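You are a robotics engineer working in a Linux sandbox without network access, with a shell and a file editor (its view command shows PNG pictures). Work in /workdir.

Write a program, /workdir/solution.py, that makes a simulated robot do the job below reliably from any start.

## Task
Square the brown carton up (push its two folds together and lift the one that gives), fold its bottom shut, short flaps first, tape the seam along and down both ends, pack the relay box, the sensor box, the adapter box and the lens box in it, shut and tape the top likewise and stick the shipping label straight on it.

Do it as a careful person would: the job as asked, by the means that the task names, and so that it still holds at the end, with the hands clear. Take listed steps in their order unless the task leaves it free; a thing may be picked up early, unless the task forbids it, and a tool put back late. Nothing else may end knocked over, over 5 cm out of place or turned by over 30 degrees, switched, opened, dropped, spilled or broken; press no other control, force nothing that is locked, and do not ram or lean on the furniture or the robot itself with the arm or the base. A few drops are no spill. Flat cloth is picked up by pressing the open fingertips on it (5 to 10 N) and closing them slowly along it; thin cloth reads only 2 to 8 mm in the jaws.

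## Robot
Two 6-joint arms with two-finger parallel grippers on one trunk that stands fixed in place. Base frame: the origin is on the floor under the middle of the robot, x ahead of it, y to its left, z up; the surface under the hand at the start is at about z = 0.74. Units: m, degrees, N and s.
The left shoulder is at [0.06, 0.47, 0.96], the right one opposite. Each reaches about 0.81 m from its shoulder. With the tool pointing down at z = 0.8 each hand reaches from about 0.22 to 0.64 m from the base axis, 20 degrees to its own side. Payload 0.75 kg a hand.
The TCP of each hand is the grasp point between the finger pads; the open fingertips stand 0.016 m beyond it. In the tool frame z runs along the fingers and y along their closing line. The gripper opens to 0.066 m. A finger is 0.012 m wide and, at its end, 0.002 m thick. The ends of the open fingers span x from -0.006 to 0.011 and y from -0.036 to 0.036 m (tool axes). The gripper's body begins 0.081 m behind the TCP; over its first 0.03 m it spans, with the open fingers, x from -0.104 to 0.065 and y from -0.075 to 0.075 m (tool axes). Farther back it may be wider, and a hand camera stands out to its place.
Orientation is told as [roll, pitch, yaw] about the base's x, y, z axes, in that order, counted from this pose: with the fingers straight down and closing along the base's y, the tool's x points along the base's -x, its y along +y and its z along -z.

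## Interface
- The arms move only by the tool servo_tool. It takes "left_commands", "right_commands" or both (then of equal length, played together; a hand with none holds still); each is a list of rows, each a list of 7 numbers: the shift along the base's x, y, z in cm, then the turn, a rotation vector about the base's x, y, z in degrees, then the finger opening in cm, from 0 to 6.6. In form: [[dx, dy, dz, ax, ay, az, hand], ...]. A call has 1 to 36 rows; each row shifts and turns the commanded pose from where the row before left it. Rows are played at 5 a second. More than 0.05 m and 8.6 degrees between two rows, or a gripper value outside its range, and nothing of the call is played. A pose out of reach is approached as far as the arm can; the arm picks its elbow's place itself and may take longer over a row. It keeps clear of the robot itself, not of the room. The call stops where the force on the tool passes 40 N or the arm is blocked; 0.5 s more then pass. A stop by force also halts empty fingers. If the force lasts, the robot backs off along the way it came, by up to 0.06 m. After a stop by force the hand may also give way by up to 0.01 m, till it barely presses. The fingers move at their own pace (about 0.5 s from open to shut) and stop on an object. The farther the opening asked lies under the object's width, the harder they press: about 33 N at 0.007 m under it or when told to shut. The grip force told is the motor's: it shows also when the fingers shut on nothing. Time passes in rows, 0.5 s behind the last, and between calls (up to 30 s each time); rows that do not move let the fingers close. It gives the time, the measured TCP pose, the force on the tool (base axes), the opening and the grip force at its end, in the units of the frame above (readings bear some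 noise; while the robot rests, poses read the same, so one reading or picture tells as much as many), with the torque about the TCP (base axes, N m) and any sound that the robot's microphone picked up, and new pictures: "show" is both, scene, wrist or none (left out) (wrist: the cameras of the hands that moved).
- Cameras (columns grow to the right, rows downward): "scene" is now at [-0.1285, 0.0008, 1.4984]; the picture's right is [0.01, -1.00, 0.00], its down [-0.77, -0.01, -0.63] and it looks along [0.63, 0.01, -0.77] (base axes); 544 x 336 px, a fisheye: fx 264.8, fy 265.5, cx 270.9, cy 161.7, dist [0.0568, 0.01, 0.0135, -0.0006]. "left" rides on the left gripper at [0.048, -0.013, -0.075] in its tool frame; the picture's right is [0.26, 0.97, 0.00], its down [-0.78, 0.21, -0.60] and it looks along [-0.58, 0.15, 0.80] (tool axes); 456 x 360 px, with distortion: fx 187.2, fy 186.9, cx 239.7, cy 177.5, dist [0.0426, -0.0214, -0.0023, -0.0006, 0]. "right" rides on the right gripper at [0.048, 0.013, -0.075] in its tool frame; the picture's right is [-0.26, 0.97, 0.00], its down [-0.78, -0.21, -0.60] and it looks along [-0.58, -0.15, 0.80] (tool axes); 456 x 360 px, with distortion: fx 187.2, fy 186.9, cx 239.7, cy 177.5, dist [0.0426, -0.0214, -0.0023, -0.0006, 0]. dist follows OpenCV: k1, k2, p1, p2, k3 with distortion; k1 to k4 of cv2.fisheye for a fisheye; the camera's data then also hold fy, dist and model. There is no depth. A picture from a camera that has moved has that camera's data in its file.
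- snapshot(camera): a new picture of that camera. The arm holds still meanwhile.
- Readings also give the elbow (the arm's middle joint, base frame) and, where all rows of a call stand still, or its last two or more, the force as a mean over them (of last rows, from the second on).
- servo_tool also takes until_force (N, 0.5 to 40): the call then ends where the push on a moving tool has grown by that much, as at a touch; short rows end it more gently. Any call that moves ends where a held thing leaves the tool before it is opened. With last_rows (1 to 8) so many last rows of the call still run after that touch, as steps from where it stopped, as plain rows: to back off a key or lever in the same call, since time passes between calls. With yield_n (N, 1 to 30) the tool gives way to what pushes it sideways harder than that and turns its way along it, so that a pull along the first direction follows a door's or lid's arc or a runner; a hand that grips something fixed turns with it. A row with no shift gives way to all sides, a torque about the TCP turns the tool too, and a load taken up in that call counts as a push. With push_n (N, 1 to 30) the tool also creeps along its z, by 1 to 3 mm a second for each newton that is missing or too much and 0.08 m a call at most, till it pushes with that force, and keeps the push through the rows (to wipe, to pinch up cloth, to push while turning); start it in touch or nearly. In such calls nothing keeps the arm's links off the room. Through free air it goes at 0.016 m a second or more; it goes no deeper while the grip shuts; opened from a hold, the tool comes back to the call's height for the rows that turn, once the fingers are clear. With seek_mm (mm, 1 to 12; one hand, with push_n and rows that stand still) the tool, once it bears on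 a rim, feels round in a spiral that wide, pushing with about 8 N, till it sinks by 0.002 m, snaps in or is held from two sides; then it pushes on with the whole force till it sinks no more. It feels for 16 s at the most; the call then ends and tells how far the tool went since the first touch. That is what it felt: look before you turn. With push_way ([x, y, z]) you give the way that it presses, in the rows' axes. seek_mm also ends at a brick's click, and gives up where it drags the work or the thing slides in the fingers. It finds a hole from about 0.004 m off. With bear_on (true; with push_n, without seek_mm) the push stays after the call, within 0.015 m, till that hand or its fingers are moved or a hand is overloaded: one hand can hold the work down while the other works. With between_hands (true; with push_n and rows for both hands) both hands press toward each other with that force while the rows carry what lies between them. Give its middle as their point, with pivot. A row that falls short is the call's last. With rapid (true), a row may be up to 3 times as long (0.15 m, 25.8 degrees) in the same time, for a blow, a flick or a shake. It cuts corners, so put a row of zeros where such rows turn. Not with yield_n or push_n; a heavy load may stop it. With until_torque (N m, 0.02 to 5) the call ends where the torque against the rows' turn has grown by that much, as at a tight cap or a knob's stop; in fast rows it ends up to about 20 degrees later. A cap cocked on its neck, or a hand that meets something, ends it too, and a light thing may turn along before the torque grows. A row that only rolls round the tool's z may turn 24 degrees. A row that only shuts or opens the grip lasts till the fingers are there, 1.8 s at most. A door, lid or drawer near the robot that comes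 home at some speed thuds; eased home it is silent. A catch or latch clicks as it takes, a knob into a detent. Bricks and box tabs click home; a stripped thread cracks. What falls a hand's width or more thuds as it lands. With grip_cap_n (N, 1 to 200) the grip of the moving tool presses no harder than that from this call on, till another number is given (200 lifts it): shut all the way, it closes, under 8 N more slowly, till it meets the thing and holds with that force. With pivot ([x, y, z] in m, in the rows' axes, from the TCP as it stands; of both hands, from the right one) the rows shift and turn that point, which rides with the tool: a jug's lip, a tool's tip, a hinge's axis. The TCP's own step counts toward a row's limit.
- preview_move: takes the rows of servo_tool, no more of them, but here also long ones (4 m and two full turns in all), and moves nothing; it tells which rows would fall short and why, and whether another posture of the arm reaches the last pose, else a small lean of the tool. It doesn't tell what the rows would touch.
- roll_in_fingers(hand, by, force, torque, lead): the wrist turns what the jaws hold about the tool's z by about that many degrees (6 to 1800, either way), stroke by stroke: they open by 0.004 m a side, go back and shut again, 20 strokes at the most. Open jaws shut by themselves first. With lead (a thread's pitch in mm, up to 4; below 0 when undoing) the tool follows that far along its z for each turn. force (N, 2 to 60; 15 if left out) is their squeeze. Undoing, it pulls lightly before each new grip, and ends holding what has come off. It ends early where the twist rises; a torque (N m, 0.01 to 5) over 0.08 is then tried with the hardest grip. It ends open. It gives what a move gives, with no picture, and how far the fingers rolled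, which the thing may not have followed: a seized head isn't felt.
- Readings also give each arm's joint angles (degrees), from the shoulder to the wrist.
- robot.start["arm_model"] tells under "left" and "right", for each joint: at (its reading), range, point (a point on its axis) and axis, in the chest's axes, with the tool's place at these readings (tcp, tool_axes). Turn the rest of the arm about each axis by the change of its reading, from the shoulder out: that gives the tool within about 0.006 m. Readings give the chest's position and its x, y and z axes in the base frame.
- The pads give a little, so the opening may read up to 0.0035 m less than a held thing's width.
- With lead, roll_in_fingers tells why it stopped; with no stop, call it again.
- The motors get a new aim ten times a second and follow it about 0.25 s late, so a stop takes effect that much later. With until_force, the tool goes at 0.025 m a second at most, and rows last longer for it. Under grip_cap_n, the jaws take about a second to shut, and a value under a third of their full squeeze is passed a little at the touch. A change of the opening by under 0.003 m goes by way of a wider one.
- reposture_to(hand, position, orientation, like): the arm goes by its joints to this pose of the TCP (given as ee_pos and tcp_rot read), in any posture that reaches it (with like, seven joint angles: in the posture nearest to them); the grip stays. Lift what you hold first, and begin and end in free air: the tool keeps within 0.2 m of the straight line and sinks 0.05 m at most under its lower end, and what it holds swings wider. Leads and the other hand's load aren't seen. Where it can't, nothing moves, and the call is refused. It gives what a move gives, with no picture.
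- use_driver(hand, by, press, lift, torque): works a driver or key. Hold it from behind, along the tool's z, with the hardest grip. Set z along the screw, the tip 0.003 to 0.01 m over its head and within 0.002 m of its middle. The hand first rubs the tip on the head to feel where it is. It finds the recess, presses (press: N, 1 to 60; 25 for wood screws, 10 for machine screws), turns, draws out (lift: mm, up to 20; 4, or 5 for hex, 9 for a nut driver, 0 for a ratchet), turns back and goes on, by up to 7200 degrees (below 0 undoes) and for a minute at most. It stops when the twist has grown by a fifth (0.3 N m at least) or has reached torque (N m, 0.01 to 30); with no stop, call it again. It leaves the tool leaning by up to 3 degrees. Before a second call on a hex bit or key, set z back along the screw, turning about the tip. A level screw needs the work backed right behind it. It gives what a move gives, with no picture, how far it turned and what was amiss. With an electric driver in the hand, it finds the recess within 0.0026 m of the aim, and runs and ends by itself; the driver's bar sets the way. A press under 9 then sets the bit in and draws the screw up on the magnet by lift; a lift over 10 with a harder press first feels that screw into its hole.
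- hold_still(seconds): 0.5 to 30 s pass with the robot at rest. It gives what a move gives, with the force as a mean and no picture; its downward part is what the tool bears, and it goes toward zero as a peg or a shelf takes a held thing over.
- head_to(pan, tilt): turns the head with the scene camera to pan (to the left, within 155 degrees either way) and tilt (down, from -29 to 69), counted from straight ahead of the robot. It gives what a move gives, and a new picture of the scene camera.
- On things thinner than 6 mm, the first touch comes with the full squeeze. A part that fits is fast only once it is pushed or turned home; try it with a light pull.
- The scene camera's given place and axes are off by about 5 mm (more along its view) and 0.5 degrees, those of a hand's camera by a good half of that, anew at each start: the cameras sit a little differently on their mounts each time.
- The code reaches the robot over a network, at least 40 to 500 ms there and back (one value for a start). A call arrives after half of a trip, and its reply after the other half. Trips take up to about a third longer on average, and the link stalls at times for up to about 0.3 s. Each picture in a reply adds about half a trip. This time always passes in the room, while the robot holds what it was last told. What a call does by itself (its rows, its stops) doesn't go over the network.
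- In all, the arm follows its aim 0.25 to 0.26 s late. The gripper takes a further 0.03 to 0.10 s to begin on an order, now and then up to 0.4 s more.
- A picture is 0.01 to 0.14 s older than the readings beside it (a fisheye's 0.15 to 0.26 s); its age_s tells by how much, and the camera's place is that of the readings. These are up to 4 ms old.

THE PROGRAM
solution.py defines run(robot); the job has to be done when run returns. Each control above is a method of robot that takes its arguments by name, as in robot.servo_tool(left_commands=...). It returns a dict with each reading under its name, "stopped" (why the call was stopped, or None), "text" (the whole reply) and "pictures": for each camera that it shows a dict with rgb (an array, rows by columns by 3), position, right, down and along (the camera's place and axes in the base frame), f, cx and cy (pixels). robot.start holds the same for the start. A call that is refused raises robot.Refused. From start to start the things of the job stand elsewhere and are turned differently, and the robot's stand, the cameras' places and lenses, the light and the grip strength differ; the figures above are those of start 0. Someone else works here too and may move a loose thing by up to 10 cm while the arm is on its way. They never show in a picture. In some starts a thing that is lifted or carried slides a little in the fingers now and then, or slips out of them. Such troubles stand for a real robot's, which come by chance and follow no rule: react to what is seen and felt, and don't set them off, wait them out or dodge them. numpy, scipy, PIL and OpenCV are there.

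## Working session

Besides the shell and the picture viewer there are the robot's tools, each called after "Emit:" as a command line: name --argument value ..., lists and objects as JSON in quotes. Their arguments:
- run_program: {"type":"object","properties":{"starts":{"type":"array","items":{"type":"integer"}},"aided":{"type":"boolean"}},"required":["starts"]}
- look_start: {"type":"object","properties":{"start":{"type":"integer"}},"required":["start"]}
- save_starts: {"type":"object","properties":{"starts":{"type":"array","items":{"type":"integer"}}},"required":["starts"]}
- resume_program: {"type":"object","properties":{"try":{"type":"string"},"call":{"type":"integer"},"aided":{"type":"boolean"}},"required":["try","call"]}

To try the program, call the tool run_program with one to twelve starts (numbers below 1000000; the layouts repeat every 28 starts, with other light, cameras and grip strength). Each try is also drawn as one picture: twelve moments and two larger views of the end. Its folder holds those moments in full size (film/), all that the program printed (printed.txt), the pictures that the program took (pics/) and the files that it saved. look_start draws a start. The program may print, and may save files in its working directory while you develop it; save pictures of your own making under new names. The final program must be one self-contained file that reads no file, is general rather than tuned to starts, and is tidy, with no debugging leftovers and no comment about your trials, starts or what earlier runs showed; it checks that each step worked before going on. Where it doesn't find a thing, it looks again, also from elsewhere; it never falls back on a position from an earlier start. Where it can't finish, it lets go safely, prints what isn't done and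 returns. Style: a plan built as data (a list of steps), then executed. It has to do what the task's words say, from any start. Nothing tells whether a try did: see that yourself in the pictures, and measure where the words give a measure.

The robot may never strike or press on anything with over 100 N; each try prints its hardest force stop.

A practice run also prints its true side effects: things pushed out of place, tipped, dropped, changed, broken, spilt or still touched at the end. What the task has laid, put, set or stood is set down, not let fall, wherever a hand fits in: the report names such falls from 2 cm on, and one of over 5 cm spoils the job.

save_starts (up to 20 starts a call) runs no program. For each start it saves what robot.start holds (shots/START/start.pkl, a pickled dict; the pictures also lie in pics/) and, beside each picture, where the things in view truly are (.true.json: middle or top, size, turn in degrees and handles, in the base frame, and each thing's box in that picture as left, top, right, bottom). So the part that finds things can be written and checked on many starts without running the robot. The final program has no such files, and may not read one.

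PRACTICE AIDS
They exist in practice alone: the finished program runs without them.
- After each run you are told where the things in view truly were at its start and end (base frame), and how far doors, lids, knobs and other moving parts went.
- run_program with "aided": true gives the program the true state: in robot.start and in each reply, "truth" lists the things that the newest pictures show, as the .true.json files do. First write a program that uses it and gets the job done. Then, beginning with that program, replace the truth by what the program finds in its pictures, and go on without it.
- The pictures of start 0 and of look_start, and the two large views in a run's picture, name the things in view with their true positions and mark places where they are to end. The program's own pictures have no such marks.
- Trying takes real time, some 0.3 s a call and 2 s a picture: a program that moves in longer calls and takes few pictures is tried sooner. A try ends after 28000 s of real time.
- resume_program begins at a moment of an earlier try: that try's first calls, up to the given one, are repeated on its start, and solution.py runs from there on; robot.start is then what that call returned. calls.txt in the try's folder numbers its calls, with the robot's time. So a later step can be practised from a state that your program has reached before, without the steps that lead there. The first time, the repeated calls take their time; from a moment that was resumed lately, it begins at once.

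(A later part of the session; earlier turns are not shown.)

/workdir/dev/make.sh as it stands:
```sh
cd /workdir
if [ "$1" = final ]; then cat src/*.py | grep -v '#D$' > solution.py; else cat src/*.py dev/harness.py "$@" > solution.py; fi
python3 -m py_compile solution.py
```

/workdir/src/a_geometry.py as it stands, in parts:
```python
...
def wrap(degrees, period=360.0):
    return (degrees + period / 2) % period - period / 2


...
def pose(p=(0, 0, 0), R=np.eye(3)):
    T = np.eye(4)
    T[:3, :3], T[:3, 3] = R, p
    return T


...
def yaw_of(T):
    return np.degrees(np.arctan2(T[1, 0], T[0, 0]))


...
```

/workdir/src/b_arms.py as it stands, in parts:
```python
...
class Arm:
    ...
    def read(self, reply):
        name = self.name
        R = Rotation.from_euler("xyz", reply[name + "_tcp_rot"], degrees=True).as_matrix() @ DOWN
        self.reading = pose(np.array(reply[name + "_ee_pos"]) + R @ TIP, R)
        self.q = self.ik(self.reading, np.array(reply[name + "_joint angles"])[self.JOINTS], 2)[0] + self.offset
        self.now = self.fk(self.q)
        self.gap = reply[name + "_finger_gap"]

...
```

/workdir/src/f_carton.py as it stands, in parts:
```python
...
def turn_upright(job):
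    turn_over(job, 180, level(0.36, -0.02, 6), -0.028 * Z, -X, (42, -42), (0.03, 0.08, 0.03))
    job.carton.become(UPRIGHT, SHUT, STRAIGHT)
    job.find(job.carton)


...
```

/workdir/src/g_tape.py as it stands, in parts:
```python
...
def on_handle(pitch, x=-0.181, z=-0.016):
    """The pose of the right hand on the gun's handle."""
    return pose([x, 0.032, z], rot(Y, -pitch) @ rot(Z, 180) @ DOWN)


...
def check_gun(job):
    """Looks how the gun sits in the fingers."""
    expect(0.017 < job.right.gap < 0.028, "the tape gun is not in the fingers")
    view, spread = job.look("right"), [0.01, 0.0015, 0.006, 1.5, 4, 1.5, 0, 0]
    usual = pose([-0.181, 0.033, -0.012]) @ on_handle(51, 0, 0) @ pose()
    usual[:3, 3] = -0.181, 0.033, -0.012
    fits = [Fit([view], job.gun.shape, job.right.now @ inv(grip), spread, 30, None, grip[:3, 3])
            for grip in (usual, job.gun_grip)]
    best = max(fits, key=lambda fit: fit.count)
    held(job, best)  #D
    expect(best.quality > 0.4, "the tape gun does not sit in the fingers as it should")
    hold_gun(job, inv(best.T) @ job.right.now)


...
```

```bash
    """The gun with its roller at a point over the seam, its handle leaning back to the right."""
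    return pose([0, y, z], rot(X, lean) @ np.column_stack([-Z, -Y, -X]))


def lay_strip(job):
    """Lays tape up the carton's right end and along the seam, and cuts it beyond the left end."""
    carton, wall = job.carton, -HALF_LENGTH - 0.012
    take_gun(job)

    def roller(y, z, lean, inward=0.0, down=0.0, brace=None, **more):
        top = carton.top
        if brace is not None:
            more.update(left_push=-brace * Z - 0.3 * inward * top[:3, 1])
        return leg(right=top @ gun_over(y, z, lean) @ job.gun_grip, right_push=inward * top[:3, 1] - down * Z, **more)

    def hover(_):
        if job.left.holds is None:
            job.travel("left", carton.top @ pose([0, 0.085, 0.06], rot(X, -42) @ rot(Z, -90) @ DOWN), grip=OPEN)
        job.travel("right", carton.top @ gun_over(-0.19, 0.02, 40) @ job.gun_grip)

    job.approach(carton, hover)
    if job.left.holds is None:
        steady(job, 0.078)
    job.go(roller(-0.17, -0.02, 52), roller(-0.145, -0.038, 60))
    check_gun(job)
    job.go(roller(-0.135, -0.041, 60, brace=14), roller(wall, -0.041, 60, step=0.007))
    probe(job, "wall")  #D
    stuck = job.heard("rip")
    for force in (7, 9, 11):
        job.go(roller(wall, -0.041, 60, force, brace=14, rows=3))
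        probe(job, "press")  #D
        stuck = stuck or job.heard("rip")
        if stuck:
            break
    expect(stuck, "the tape does not take on the carton's end")
    job.go(roller(wall, -0.041, 60, force + 1, rows=2), roller(wall, -0.002, 63, force + 1, step=0.005),
           roller(wall, 0.021, 57, force - 2, step=0.005), roller(-0.115, 0.029, 50, rows=2),
           roller(-0.108, 0.028, 3, brace=10, rows=3))
    check_gun(job)
    job.go(roller(-0.102, 0.014, 0, rows=3), roller(-0.102, 0.013, 0, down=5.5, rows=3),
           roller(-0.03, 0.013, 0, down=5.5, step=0.012), roller(0, 0.013, 2, down=5.5, step=0.012))
    probe(job, "middle")  #D
    expect(job.heard("rip"), "no tape runs off along the seam")
    job.left.carry()
    job.go(leg(left=shifted(job.left.goal, 0.03 * Z + 0.02 * Y)),
           leg(left=carton.top @ pose([-0.03, 0.27, 0.02], axes([0.1, -0.6, -0.8], y=X))))
    job.go(roller(0.095, 0.013, 16, down=5, step=0.015), roller(0.11, 0.013, 20, down=1, step=0.008),
           roller(0.145, 0.013, 20, step=0.01))
    for y, z, lean in ((0.15, -0.016, 18), (0.149, -0.026, 17), (0.147, -0.03, 20), (0.145, -0.034, 26)):
        job.go(roller(y, z, lean, step=0.006))
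        if job.heard("snap"):
            break
    expect(job.heard("snap"), "the tape is not cut")
    job.go(roller(0.165, 0, 18), roller(0.16, 0.05, 25), roller(-0.16, 0.06, 20))
    job.find(carton)
    tape_seen(job)  #D


def spin(job):
    """Turns the carton a quarter round to the left, with a finger at one corner and the gun's side at the other."""
    carton = job.carton
    quarters = round(wrap(yaw_of(carton.T) - 12, 180) / 90)
    half = (HALF_LENGTH, HALF_WIDTH) if quarters else (HALF_WIDTH, HALF_LENGTH)
    frame, goal = pose(R=rot(Z, -90 * quarters)), level(0.38, -0.05, 102, carton.top[2, 3])
    take_gun(job)

    def hands(s, gap, z=-0.03):
        T = between(carton.top @ frame, goal, s)
        finger = rot(X, 25 * s - 35) @ rot(Y, 8 + 17 * s) @ axes(-Z, x=X)
        gun = rot(Z, -52 - 26 * s) @ gun_over(0, 0, 10)[:3, :3]
        return {"left": T @ pose([half[0] + gap, half[1] - 0.028, z], finger) @ pose([0.0085, 0, 0]),
                "right": T @ pose([-half[0] - 0.012 - gap, 0.028 - half[1], z], gun) @ pose([0, 0, 0.029]) @ job.gun_grip}

    def hover(_):
        job.travel("left", hands(0, 0.02, 0.05)["left"], grip=0)
        job.travel("right", hands(0, 0.02, 0.05)["right"])

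    hover(None)
    check_gun(job)
    job.go(leg(**hands(0, 0.02)), leg(0.008, **hands(0, 0.003)), *[leg(**hands(s, 0)) for s in np.linspace(0, 1, 19)[1:]],
           leg(0.01, **hands(1, 0.02)), leg(**hands(1, 0.02, 0.05)))
    carton.T = level(0.38, -0.05, 12 if quarters else 102)
    job.travel("left", pose([0.36, 0.17, carton.top[2, 3] + 0.08], rot(X, -30) @ rot(Z, -90) @ DOWN))
    job.find(carton)
    expect(abs(wrap(yaw_of(carton.T) - (12 if quarters else 102))) < 25, "the carton did not turn")


E
cat > src/h_pack.py <<'E'
# ---------------------------------------------------------------- packing

# Each box's row in the carton (near or far) and its place along the row.
SLOTS = {"relay": (-1, -0.04), "sensor": (1, -0.044), "adapter": (1, 0.052), "lens": (-1, 0.054)}


def within_reach(arm, T, limit=0.59):
    """The pose, leant toward the shoulder as far as it takes for the arm to reach it."""
    axis = np.cross(Z, arm.shoulder - T[:3, 3])
    leant = [turned(T, T[:3, 3], axis, lean) for lean in range(0, 60, 2)]
    return next((U for U in leant if arm.stretch(U) < limit), leant[-1])


def on_box(name):
    """The pose of the left hand on a box."""
    return pose([0.006 * (SLOTS[name][1] > 0), 0, BOXES[name][2] - 0.014], rot(Y, 9) @ DOWN)


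def in_slot(job, name):
    """The pose of that hand when the box rests in its slot, leaning toward the middle so that the fingers have room."""
    (row, y), width = SLOTS[name], BOXES[name][1]
    box = turned(level(row * (0.01 + width / 2), y, -90 * np.sign(y), 0), np.array([row * 0.01, 0, 0]), Y, -row * 13)
    return job.carton.T @ pose([0, 0, 2 * CARD]) @ box @ on_box(name)


def grasp_for(job, name):
    """The pose in which to take a box up where it stands; none if it is out of reach or hemmed in."""
    arm, box, found = job.left, job.boxes[name], []
    roll = arm.posture(in_slot(job, name))[0][5]
    for turn in (0, 180):
        T = box.T @ pose(R=rot(Z, turn)) @ on_box(name)
        q, miss = arm.posture(T)
        arm.grip = OPEN
        balls = arm.balls(q)
        gap = min((thing.distance(balls[:, :3]) - balls[:, 3]).min() for thing in job.things if thing is not box)
        if miss < 0.001 and abs(q[5]) < 168 and arm.stretch(T) < 0.595 and gap > 0.002:
            found.append((abs(q[5] - roll), turn, T))
    return min(found)[2] if found else None


def draw_near(job, name):
    """Draws a box that cannot be taken up where it stands, under the fingertips, to a place that is free and near."""
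    arm, box = job.left, job.boxes[name]
    height, others = BOXES[name][2], [thing for thing in job.things if thing is not box]

    def cost(spot):
        way = np.linspace(box.T[:3, 3], spot, 12)[2:] + 0.02 * Z
        gaps = np.min([thing.distance(way) for thing in others], 0)
        return 20 * max(0, 0.05 - gaps.min()) + 20 * max(0, 0.075 - gaps[-1]) + spot[0]

    def touch(T, roll, up):
        return within_reach(arm, T @ pose([0, 0, height + up], rot(Z, roll) @ DOWN))

    def room(roll):
        found = [arm.posture(touch(T, roll, 0.02)) for T in (box.T, goal)]
        if any(miss > 0.002 for _, miss in found) or abs(found[0][0][5] - found[1][0][5]) > 150:
            return -1
        return min(job.clearance("left", q) for q, _ in found)

    def hover(T):
        job.travel("left", touch(T, max((0, 90, 180, 270), key=room), 0.07), grip=0.028)

    spot = min(job.spots, key=cost)
    goal = pose(spot, rot(Z, yaw_of(box.T) - wrap(yaw_of(box.T), 180)))
    arm.grip = 0.028
    start = job.approach(box, hover, "scene", "left")
    roll = max((0, 90, 180, 270), key=room)
    job.go(leg(left=touch(start, roll, 0.015)), leg(rows=3, left=touch(start, roll, 0.002), left_push=-3.5 * Z),
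           *[leg(0.015, left=touch(between(start, goal, s), roll, 0.002), left_push=-3.5 * Z) for s in np.linspace(0, 1, 9)[1:]],
           leg(rows=2, left=touch(goal, roll, 0.004)), leg(left=touch(goal, roll, 0.08)))
    box.T = goal
    job.find(box, "scene", "left")


def bring_in_reach(job, name):
    job.find(job.boxes[name])
    for _ in range(3):
        if grasp_for(job, name) is not None:
            return
        draw_near(job, name)
    expect(grasp_for(job, name) is not None, f"the {name} box cannot be brought within reach")


def clear_the_way(job, name):
    """Draws a box near at once, so that it is not in the way of another."""
    job.find(job.boxes[name])
    draw_near(job, name)


def pack(job, name):
    """Takes a box up with the left hand and sets it down in its slot."""
    arm, box, (length, width, height, colour) = job.left, job.boxes[name], BOXES[name]

    def hover(_):
        if grasp_for(job, name) is None:
            bring_in_reach(job, name)
        job.travel("left", within_reach(arm, shifted(grasp_for(job, name), 0.09 * Z)), grip=OPEN)

    job.find(box)
    job.approach(box, hover, "scene", "left")
    T = grasp_for(job, name)
    expect(T is not None and near(arm.goal, T, 0.15, 60), f"the {name} box is out of reach")
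    job.go(leg(left=within_reach(arm, shifted(T, 0.045 * Z), 0.603)), leg(0.015, left=T), leg(rows=4, left_grip=width - 0.012))
    expect(abs(arm.gap - width) < 0.006, f"the {name} box was missed")
    arm.carry(box, [[x * length / 4, 0, 0, width / 2 + 0.005] for x in (-1, 1)])
    job.spots.append(box.T[:3, 3])
    job.go(leg(left=within_reach(arm, shifted(T, 0.05 * Z), 0.603)), leg(left=within_reach(arm, shifted(T, 0.2 * Z))))
    job.find(job.carton)

    def above(up, inward, limit=0.6):
        return within_reach(arm, shifted(in_slot(job, name), up * Z - SLOTS[name][0] * inward * job.carton.T[:3, 0]), limit)

    job.approach(job.carton, lambda _: job.travel("left", above(0.2, 0.012, 0.59)))
    expect(abs(arm.gap - width) < 0.006, f"the {name} box has slipped out")
    job.go(leg(left=above(0.1, 0.008)), leg(left=above(0.035, 0.002, 1)), leg(0.008, left=above(0.001, 0, 1)))
    expect(reached(job, 0.012, "left"), f"the {name} box does not go down in its slot")
    job.go(leg(rows=3, left_grip=width + 0.006), leg(0.015, left=above(0.035, 0.002, 1)), leg(left=above(0.1, 0.008)),
           leg(left=above(0.2, 0.012, 0.59)))
    arm.carry()
    job.things.remove(box)
    packed(job, name)  #D


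E
cat > src/i_label.py <<'E'
# ---------------------------------------------------------------- the label

def push_left(job, y):
    """Pushes the carton to the left, so that the right hand can come at its top nearly level."""
    def pusher(along, z):
        return job.carton.top @ pose([0, along - HALF_LENGTH, z], rot(X, 50) @ rot(Z, 90) @ DOWN)

    job.park("left")
    job.approach(job.carton, lambda _: job.travel("right", pusher(-0.04, 0.02), grip=OPEN))
    by = max(0, y - job.carton.T[1, 3])
    job.go(leg(right=pusher(-0.02, -0.05)), leg(0.015, right=pusher(by, -0.05)), leg(right=pusher(by - 0.04, -0.03)),
           leg(right=pusher(by - 0.06, 0.08)))
    job.carton.T = job.carton.T @ pose(by * Y)
    expect(job.find(job.carton)[1, 3] > y - 0.03, "the carton does not slide")


def on_label(T, depth, pitch, up=0.0):
    """The pose of the right hand that pinches the label's end this deep."""
    return T @ pose([depth - LABEL / 2, 0, up], rot(Y, pitch) @ rot(Z, 20) @ axes(X, x=-Y))


def take_label(job):
    job.find(job.label)
    T = job.approach(job.label, lambda T: job.travel("right", on_label(T, -0.06, 25, 0.07), -1, 0.03))
    job.go(leg(right=on_label(T, -0.02, 15)), leg(0.01, right=on_label(T, 0.012, 15, -0.002)), leg(rows=4, right_grip=0),
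           leg(0.005, right=on_label(T, 0.01, 10, 0.02)), leg(0.015, right=on_label(T, 0, 10, 0.1)))
    job.right.carry(Thing("label", [], T, 0, 0))


def stick_label(job):
    """Lays the label along the seam, its free end first, and presses it on piece by piece."""
    carton, twist = job.carton, 0.0

    def place():
        return carton.top @ level(-0.03, -0.02, 90, 0.002)

    def held(up, pitch):
        T = on_label(place(), LABEL - np.sqrt(0.102 ** 2 - 0.9 * min(up, 0.07) ** 2), pitch, up)
        return turned(T, T[:3, 3], Z, -twist)

    def presser(x, up):
        return place() @ pose([x, 0, up], axes([-0.5, 0, -0.86], x=Z))

    def tap(x):
        return [leg(left=presser(x, 0.014)), leg(0.008, left=presser(x, 0.002)), leg(rows=3, left=presser(x, 0), left_push=-8 * Z)]

    def hover(_):
        job.travel("right", held(0.1, 12), -1)
        job.travel("left", presser(0.09, 0.07), grip=0.04)

    job.find(carton)
    job.approach(carton, hover)
    job.go(leg(right=held(0.072, 12)))
    guess = pose(job.right.now[:3, 3], place()[:3, :3] @ rot(Y, 30)) @ pose([LABEL / 2 - 0.012, 0, 0])
    fit = Fit([job.look("scene")], label_shape(), guess, [0.008, 0.008, 0.004, 3, 6, 8, 0, 0], 6, "card")
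    fit = Fit([job.look("scene"), job.look("left")], label_shape(), fit.T, [0.008, 0.008, 0.004, 3, 6, 6, 0, 0], 12, "card")
    expect(fit.quality > 0.4, "the label is not in the fingers")
    twist = wrap(yaw_of(fit.T @ pose(R=rot(Z, -90))) - yaw_of(carton.T))
    note("label", show(fit.T), round(fit.quality, 2), "twist", round(twist, 1), truth("shipping label", "centre"), truth("shipping label", "yaw"))  #D
    job.go(leg(right=held(0.072, 12), rows=2), leg(0.008, right=held(0.045, 12)), leg(0.005, right=held(0.025, 17)),
           leg(0.005, right=held(0.006, 22)))
    job.go(*tap(0.04), leg(left=presser(0.04, 0.014)), *tap(-0.005))
    job.go(leg(rows=3, right=shifted(job.right.goal, 0.003 * Z), right_grip=0.008))
    job.right.carry()
    job.go(leg(0.005, right=shifted(job.right.goal, -0.03 * place()[:3, 0])))
    job.go(leg(right=shifted(job.right.goal, 0.03 * Z - 0.05 * place()[:3, 0])), leg(left=presser(-0.005, 0.014)),
           *tap(-0.04), leg(left=presser(-0.04, 0.014)), leg(left=presser(0.05, 0.09)))
    job.park("left")
    job.find(carton)
    fit = locate(job.look("scene"), label_shape(), place(), 0.03, 15, behind="card")
    note("label on", show(inv(place()) @ fit.T), round(fit.quality, 2))  #D
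    expect(fit.quality > 0.6 and abs(yaw_of(inv(place()) @ fit.T)) < 6, "the label does not lie straight on the carton")


E
cat > src/k_plan.py <<'E'
# ---------------------------------------------------------------- the job

def finish(job):
    job.lift(0.08, *HANDS)


PLAN = [
    ("calibrate the arms and cameras", calibrate),
    ("find the things", find_all),
    ("square the carton up", square_up),
    ("stand it bottom up", stand_bottom_up),
    ("fold the short bottom flaps", fold_short_flaps, 150),
    ("fold the long bottom flaps", fold_long_flaps),
    ("tape the bottom seam from one end", lay_strip),
    ("turn the carton a quarter round", spin),
    ("turn it another quarter", spin),
    ("tape the bottom seam from the other end", lay_strip),
    ("put the tape gun down", put_gun_back),
    ("turn the carton upright", turn_upright),
    ("spread the long top flaps", spread_long_flaps),
    ("pack the relay box", pack, "relay"),
    ("pack the sensor box", pack, "sensor"),
    ("draw the lens box near", clear_the_way, "lens"),
    ("pack the adapter box", pack, "adapter"),
    ("pack the lens box", pack, "lens"),
    ("fold the short top flaps", fold_short_flaps, 135),
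    ("fold the long top flaps", fold_long_flaps),
    ("tape the top seam from one end", lay_strip),
    ("turn the carton a quarter round", spin),
    ("turn it another quarter", spin),
    ("tape the top seam from the other end", lay_strip),
    ("put the tape gun back", put_gun_back),
    ("make room for the label", push_left, 0.07),
    ("take the label", take_label),
    ("stick the label on", stick_label),
    ("clear the hands", finish),
]


def run(robot):
    job = Job(robot)
    for number, (words, step, *arguments) in enumerate(PLAN):
        begin(words)  #D
        try:
            step(job, *arguments)
        except Trouble as trouble:
            note("TROUBLE", trouble)  #D
            print(f"Stopped: {trouble}. Not done: " + "; ".join(entry[0] for entry in PLAN[number:]) + ".")
            return
    print("The carton is packed, taped and labelled.")
E
cat >> dev/harness.py <<'E'
def truth(n,k): return REC[0].truth.get(n,{}).get(k) if REC else None
def begin(words): note('==',words,'t=%.0f'%REC[0].clock,time.strftime('%X'))
def flaps_now(): return ' '.join(f"{''.join(w[0] for w in n.split()[1:3])}:{t['now']:.0f}" for n,t in sorted(REC[0].truth.items()) if 'now' in t and n.startswith('c '))
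def seen(thing,fit):
    T=REC[0].truth;e=''
    if thing.name=='carton':
        t=T.get('c inside')
        if t and thing.stance is not None: e='err '+str(np.round((fit.T[:2,3]-t['top'][:2]-(thing.stance is ON_SIDE)*.045*fit.T[:2,0])*1000))+' %.0f'%wrap(yaw_of(fit.T)-t['yaw'],90)
        e+=' '+flaps_now()
    else:
        t=T.get({'tape gun':'red tape gun','label':'shipping label'}.get(thing.name,thing.name))
        if t: e='err '+str(np.round((at(fit.T,[-.1415,.0495,0] if thing.name=='tape gun' else [0,0,0])[:2]-t['centre'][:2])*1000))+' %.0f'%wrap(yaw_of(fit.T)-t['yaw'],90)
    note('  see',thing.name,show(fit.T),'q%.2f n%d'%(fit.quality,fit.count),e)
def held(job,fit):
    K=inv(fit.T)@job.right.now;t=REC[0].truth.get('red tape gun')
    note('  held',(K[:3,3]*1000).round(),'g%.0f tw%.1f'%(np.degrees(np.arctan2(K[0,2],K[0,0])),np.degrees(np.arcsin(K[0,1]))),'q%.2f'%fit.quality,'gap%.1f'%(job.right.gap*1000),t and ((at(fit.T,[-.1415,.0495,0])-t['centre'])*1000).round())
def probe(job,tag):
    e=at(inv(job.carton.top)@job.right.now,job.right.contact);note('  ',tag,(e*1000).round(),job.sounds)
def tape_seen(job): pass
def packed(job,name): pass
_run=run
def run(robot): _run(Rec(robot));note('END t=%.0f'%REC[0].clock,time.strftime('%X'))
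E
python3 - <<'E'
s=open('/workdir/dev/harness.py').read()
s=s.replace("x=[l[:150] for l in r['text'].split('\\n') if l and not l.startswith(STD)]","x=[l[:150] for l in r['text'].split('\\n') if l and not l.startswith(STD) and l!='heard: rip']")
open('/workdir/dev/harness.py','w').write(s)
E
cat > dev/dry.py <<'E'
"""dry run of solution.py with a perfect robot and no vision"""
import os,sys,pickle,json,numpy as np
os.makedirs('/tmp/dry',exist_ok=True);os.chdir('/tmp/dry')
G={};exec(compile(open('/workdir/solution.py').read(),'/workdir/solution.py','exec'),G);globals().update(G)
ST=(sys.argv[1:] or [22])[0]
RIG=[];_i=Rig.__init__
def init(s,r): RIG.append(s);_i(s,r)
Rig.__init__=init
TR={}
for c in('scene','left','right'):
    for t in json.load(open(f'/workdir/shots/{ST}/pics/000_{c}.true.json'))['things']: TR.setdefault(t['name'],t)
def find(s,thing,*c):
    if thing not in s.things:
        t=TR.get({'tape gun':'red tape gun','label':'shipping label','carton':'brown carton'}.get(thing.name,thing.name))
        if t:
            T=level(*t['centre'][:2],t['yaw']+90*(thing.name in('label','carton')),thing.T[2,3])
            thing.T=T@pose({'carton':[0,-.075,0],'tape gun':[.1415,-.0495,0]}.get(thing.name,[0,0,0]))
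        s.things.append(thing)
    elif thing.name=='carton' and thing.stance is None and len(s.things)>1: thing.T=room_for_squaring(s)
    return thing.T
Job.find=find;Job.approach=lambda s,t,h,*c:(h(t.T),t.T)[1]
G['adjust']=lambda *a:1
G['expect']=lambda ok,w: ok or ('reach' in w and note('EXPECT',w))
G['check_gun']=lambda job:0
class FF:
    def __init__(s,v,sh,T,*a,**k): s.T=T;s.quality=1;s.count=1
G['Fit']=G['locate']=FF
Rig.heard=lambda s,w:True
class Fake:
    Refused=KeyError
    def __init__(s): s.start=pickle.load(open('/workdir/shots/%s/start.pkl'%ST,'rb'));s.t=0
    def __getattr__(s,name):
        def call(**kw):
            s.t+=.8+.2*len(kw.get('left_commands') or kw.get('right_commands') or [])+kw.get('seconds',0)
            r=dict(stopped=None,text='',pictures=s.start['pictures'],clock=s.t)
            for h,A in RIG[0].arms.items():
                q=A.aim-A.offset;T=A.fk(q)@pose(-TIP)
                r[h+'_ee_pos']=T[:3,3];r[h+'_tcp_rot']=Rotation.from_matrix(T[:3,:3]@DOWN).as_euler('xyz',degrees=True);r[h+'_joint angles']=np.insert(q,2,0);r[h+'_finger_gap']=A.grip
            return r
        return call
Rig.look=lambda s,c:None
try: G['run'](Fake())
finally: print(''.join(l for l in open('log.txt') if not any(k in l for k in(' wall ',' press ',' middle '))))
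E
sh dev/make.sh && time python3 dev/dry.py 22 | cut -c1-150
```

```text
The carton is packed, taped and labelled.
#0 == calibrate the arms and cameras t=0 15:29:31
#20 == find the things t=81 15:29:31
#20 == square the carton up t=81 15:29:31
#26 flat/opened 1 1 None
#31 == stand it bottom up t=125 15:29:32
#32 route right 0 -15 0.007 [0.042 0.029]
#36 == fold the short bottom flaps t=140 15:29:32
#36 route left 0 -15 0.003 [0.047 0.023]
#37 route right 0 -15 0.003 [0.047 0.023]
#41 == fold the long bottom flaps t=160 15:29:32
#41 route left 8 -15 0.011 [0.043 0.059]
#52 == tape the bottom seam from one end t=199 15:29:32
#66 == turn the carton a quarter round t=242 15:29:32
#67 route right 8 0 0.003 [0.034 0.025]
#70 == turn it another quarter t=257 15:29:33
#70 IK travel left 0.1367 [ 75.  68.   3. -10. 125.  80.]
#70 EXPECT the left hand cannot reach where it has to go
#70 route left 16 0 0.003 [0.133 0.02 ]
#71 IK travel right 0.2458 [ 37.  46.  26.  27. 114. -93.]
#71 EXPECT the right hand cannot reach where it has to go
#71 route right 0 -15 0.003 [ 0.023 -0.027]
#72 IK left 0.0181 [ 75.  69.   3. -10. 125.  80.]
#72 IK right 0.023 [ 37.  47.  26.  27. 114. -93.]
#74 route left 8 0 0.001 [0.007 0.103]
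#75 == tape the bottom seam from the other end t=281 15:29:33
#76 route right 0 -30 0.003 [-0.042  0.058]
#87 == put the tape gun down t=314 15:29:33
#92 == turn the carton upright t=332 15:29:34
#93 IK travel right 0.0066 [ 18.  61.  97. 114. 125.  27.]
#94 IK left 0.0306 [ 42.  69. 100. 147. 125.   6.]
#94 IK right 0.0045 [ 18.  65.  94. 113. 125.  26.]
#95 IK left 0.0141 [ 44.  69.  97. 151. 121.   8.]
#95 IK right 0.0285 [ 22.  69.  88. 116. 125.  24.]
#97 IK left 0.056 [ 39.  69. 100. 140. 125. 174.]
#97 IK right 0.0872 [ 29.  69.  94. 122. 125. 174.]
#98 == spread the long top flaps t=362 15:29:34
#98 route left 16 -15 0.003 [0.01  0.052]
#99 route right 8 -15 0.003 [-0.024  0.036]
#104 == pack the relay box t=389 15:29:34
#107 route left 8 0 0.005 [0.081 0.027]
#110 == pack the sensor box t=407 15:29:34
#110 route left 0 -30 0.004 [0.054 0.048]
#113 route left 8 0 0.006 [0.097 0.028]
#116 == draw the lens box near t=428 15:29:35
#116 route left 0 -15 0.002 [0.05  0.066]
#119 == pack the adapter box t=445 15:29:35
#119 route left 0 -15 0.014 [0.05  0.036]
#124 route left 8 0 0.003 [0.081 0.025]
#127 == pack the lens box t=476 15:29:35
#127 route left 0 -30 0.01 [0.047 0.047]
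#133 == fold the short top flaps t=495 15:29:35
#133 route left 0 -15 0.003 [0.065 0.023]
#138 == fold the long top flaps t=515 15:29:35
#138 route left 0 -15 0.007 [0.043 0.05 ]
#149 == tape the top seam from one end t=555 15:29:35
#157 IK right 0.0 [ 27. -16. 131.  36.  20.   3.]
#163 == turn the carton a quarter round t=598 15:29:35
#164 route right 8 0 0.003 [0.034 0.025]
#167 == turn it another quarter t=613 15:29:36
#167 IK travel left 0.124 [ 75.  69.   4. -10. 125.  81.]
#167 EXPECT the left hand cannot reach where it has to go
#168 IK travel right 0.2054 [ 37.  50.  28.  29. 107. -93.]
#168 EXPECT the right hand cannot reach where it has to go
#168 route right 0 -15 0.003 [ 0.023 -0.032]
#169 IK left 0.0197 [ 75.  69.   4. -10. 125.  81.]
#169 IK right 0.0213 [ 37.  51.  28.  30. 106. -93.]
#172 == tape the top seam from the other end t=637 15:29:36
#173 route right 0 -15 0.003 [0.023 0.058]
#184 == put the tape gun back t=668 15:29:36
#189 == make room for the label t=686 15:29:36
#192 == take the label t=696 15:29:36
#194 == stick the label on t=704 15:29:37
#197 label (326.0 59.7 896.0 y102.0) 1 twist 0.0 None None
#203 label on (-0.0 -0.0 0.0 y0.0) 1
#203 == clear the hands t=734 15:29:37
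#204 END t=736 15:29:37
/workdir/solution.py:328: UserWarning: Gimbal lock detected. Setting third angle to zero since it is not possible to uniquely determine all angles.
  stopped = self.take(self.robot.servo_tool(**commands))["stopped"]

real	0m6.574s
user	0m6.300s
sys	0m0.324s
```

```bash
cd /workdir && cat > dev/ed.py <<'E'
def sub(f,a,b,n=1):
    f='/workdir/'+f;s=open(f).read();assert a in s,(f,a);open(f,'w').write(s.replace(a,b) if n==0 else s.replace(a,b,n))
def cut(f,a,b,new):
    """replaces from the start of a up to the start of b"""
    f='/workdir/'+f;s=open(f).read();i=s.index(a);j=s.index(b,i+1) if b else len(s);open(f,'w').write(s[:i]+new+s[j:])
E
python3 - <<'E'
exec(open('/workdir/dev/ed.py').read())
sub('src/g_tape.py','round(wrap(yaw_of(carton.T) - 12, 180) / 90)','round((yaw_of(carton.T) - 12) / 90)')
sub('src/f_carton.py','-0.028 * Z, -X,','-0.028 * Z, X,')
cut('src/g_tape.py','    usual = pose([-0.181, 0.033, -0.012]) @','    fits =','    usual = pose([-0.181, 0.033, -0.012], on_handle(51)[:3, :3])\n')
E
sh dev/make.sh && for s in 22 0 1 4 5 6 9 13 14 10; do echo "--- $s"; python3 dev/dry.py $s 2>&1| grep -v '==\|route .* 0\.0[0-9]* \[\|label\|flat/\|END\|Warn\|stopped =' | cut -c1-150; done
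```

```text
--- 22
#156 IK right 0.0 [ 27. -16. 131.  36.  20.   3.]

--- 0
#155 IK right 0.0 [ 27. -16. 131.  36.  20.   3.]

--- 1
#156 IK right 0.0 [ 27. -16. 131.  36.  20.   3.]

--- 4
#156 IK right 0.0 [ 27. -16. 131.  36.  20.   3.]

--- 5
#155 IK right 0.0 [ 27. -16. 131.  36.  20.   3.]

--- 6
#155 IK right 0.0 [ 27. -16. 131.  36.  20.   3.]

--- 9
#155 IK right 0.0 [ 27. -16. 131.  36.  20.   3.]

--- 13
#155 IK right 0.0 [ 27. -16. 131.  36.  20.   3.]

--- 14
#155 IK right 0.0 [ 27. -16. 131.  36.  20.   3.]

--- 10
#156 IK right 0.0 [ 27. -16. 131.  36.  20.   3.]
```

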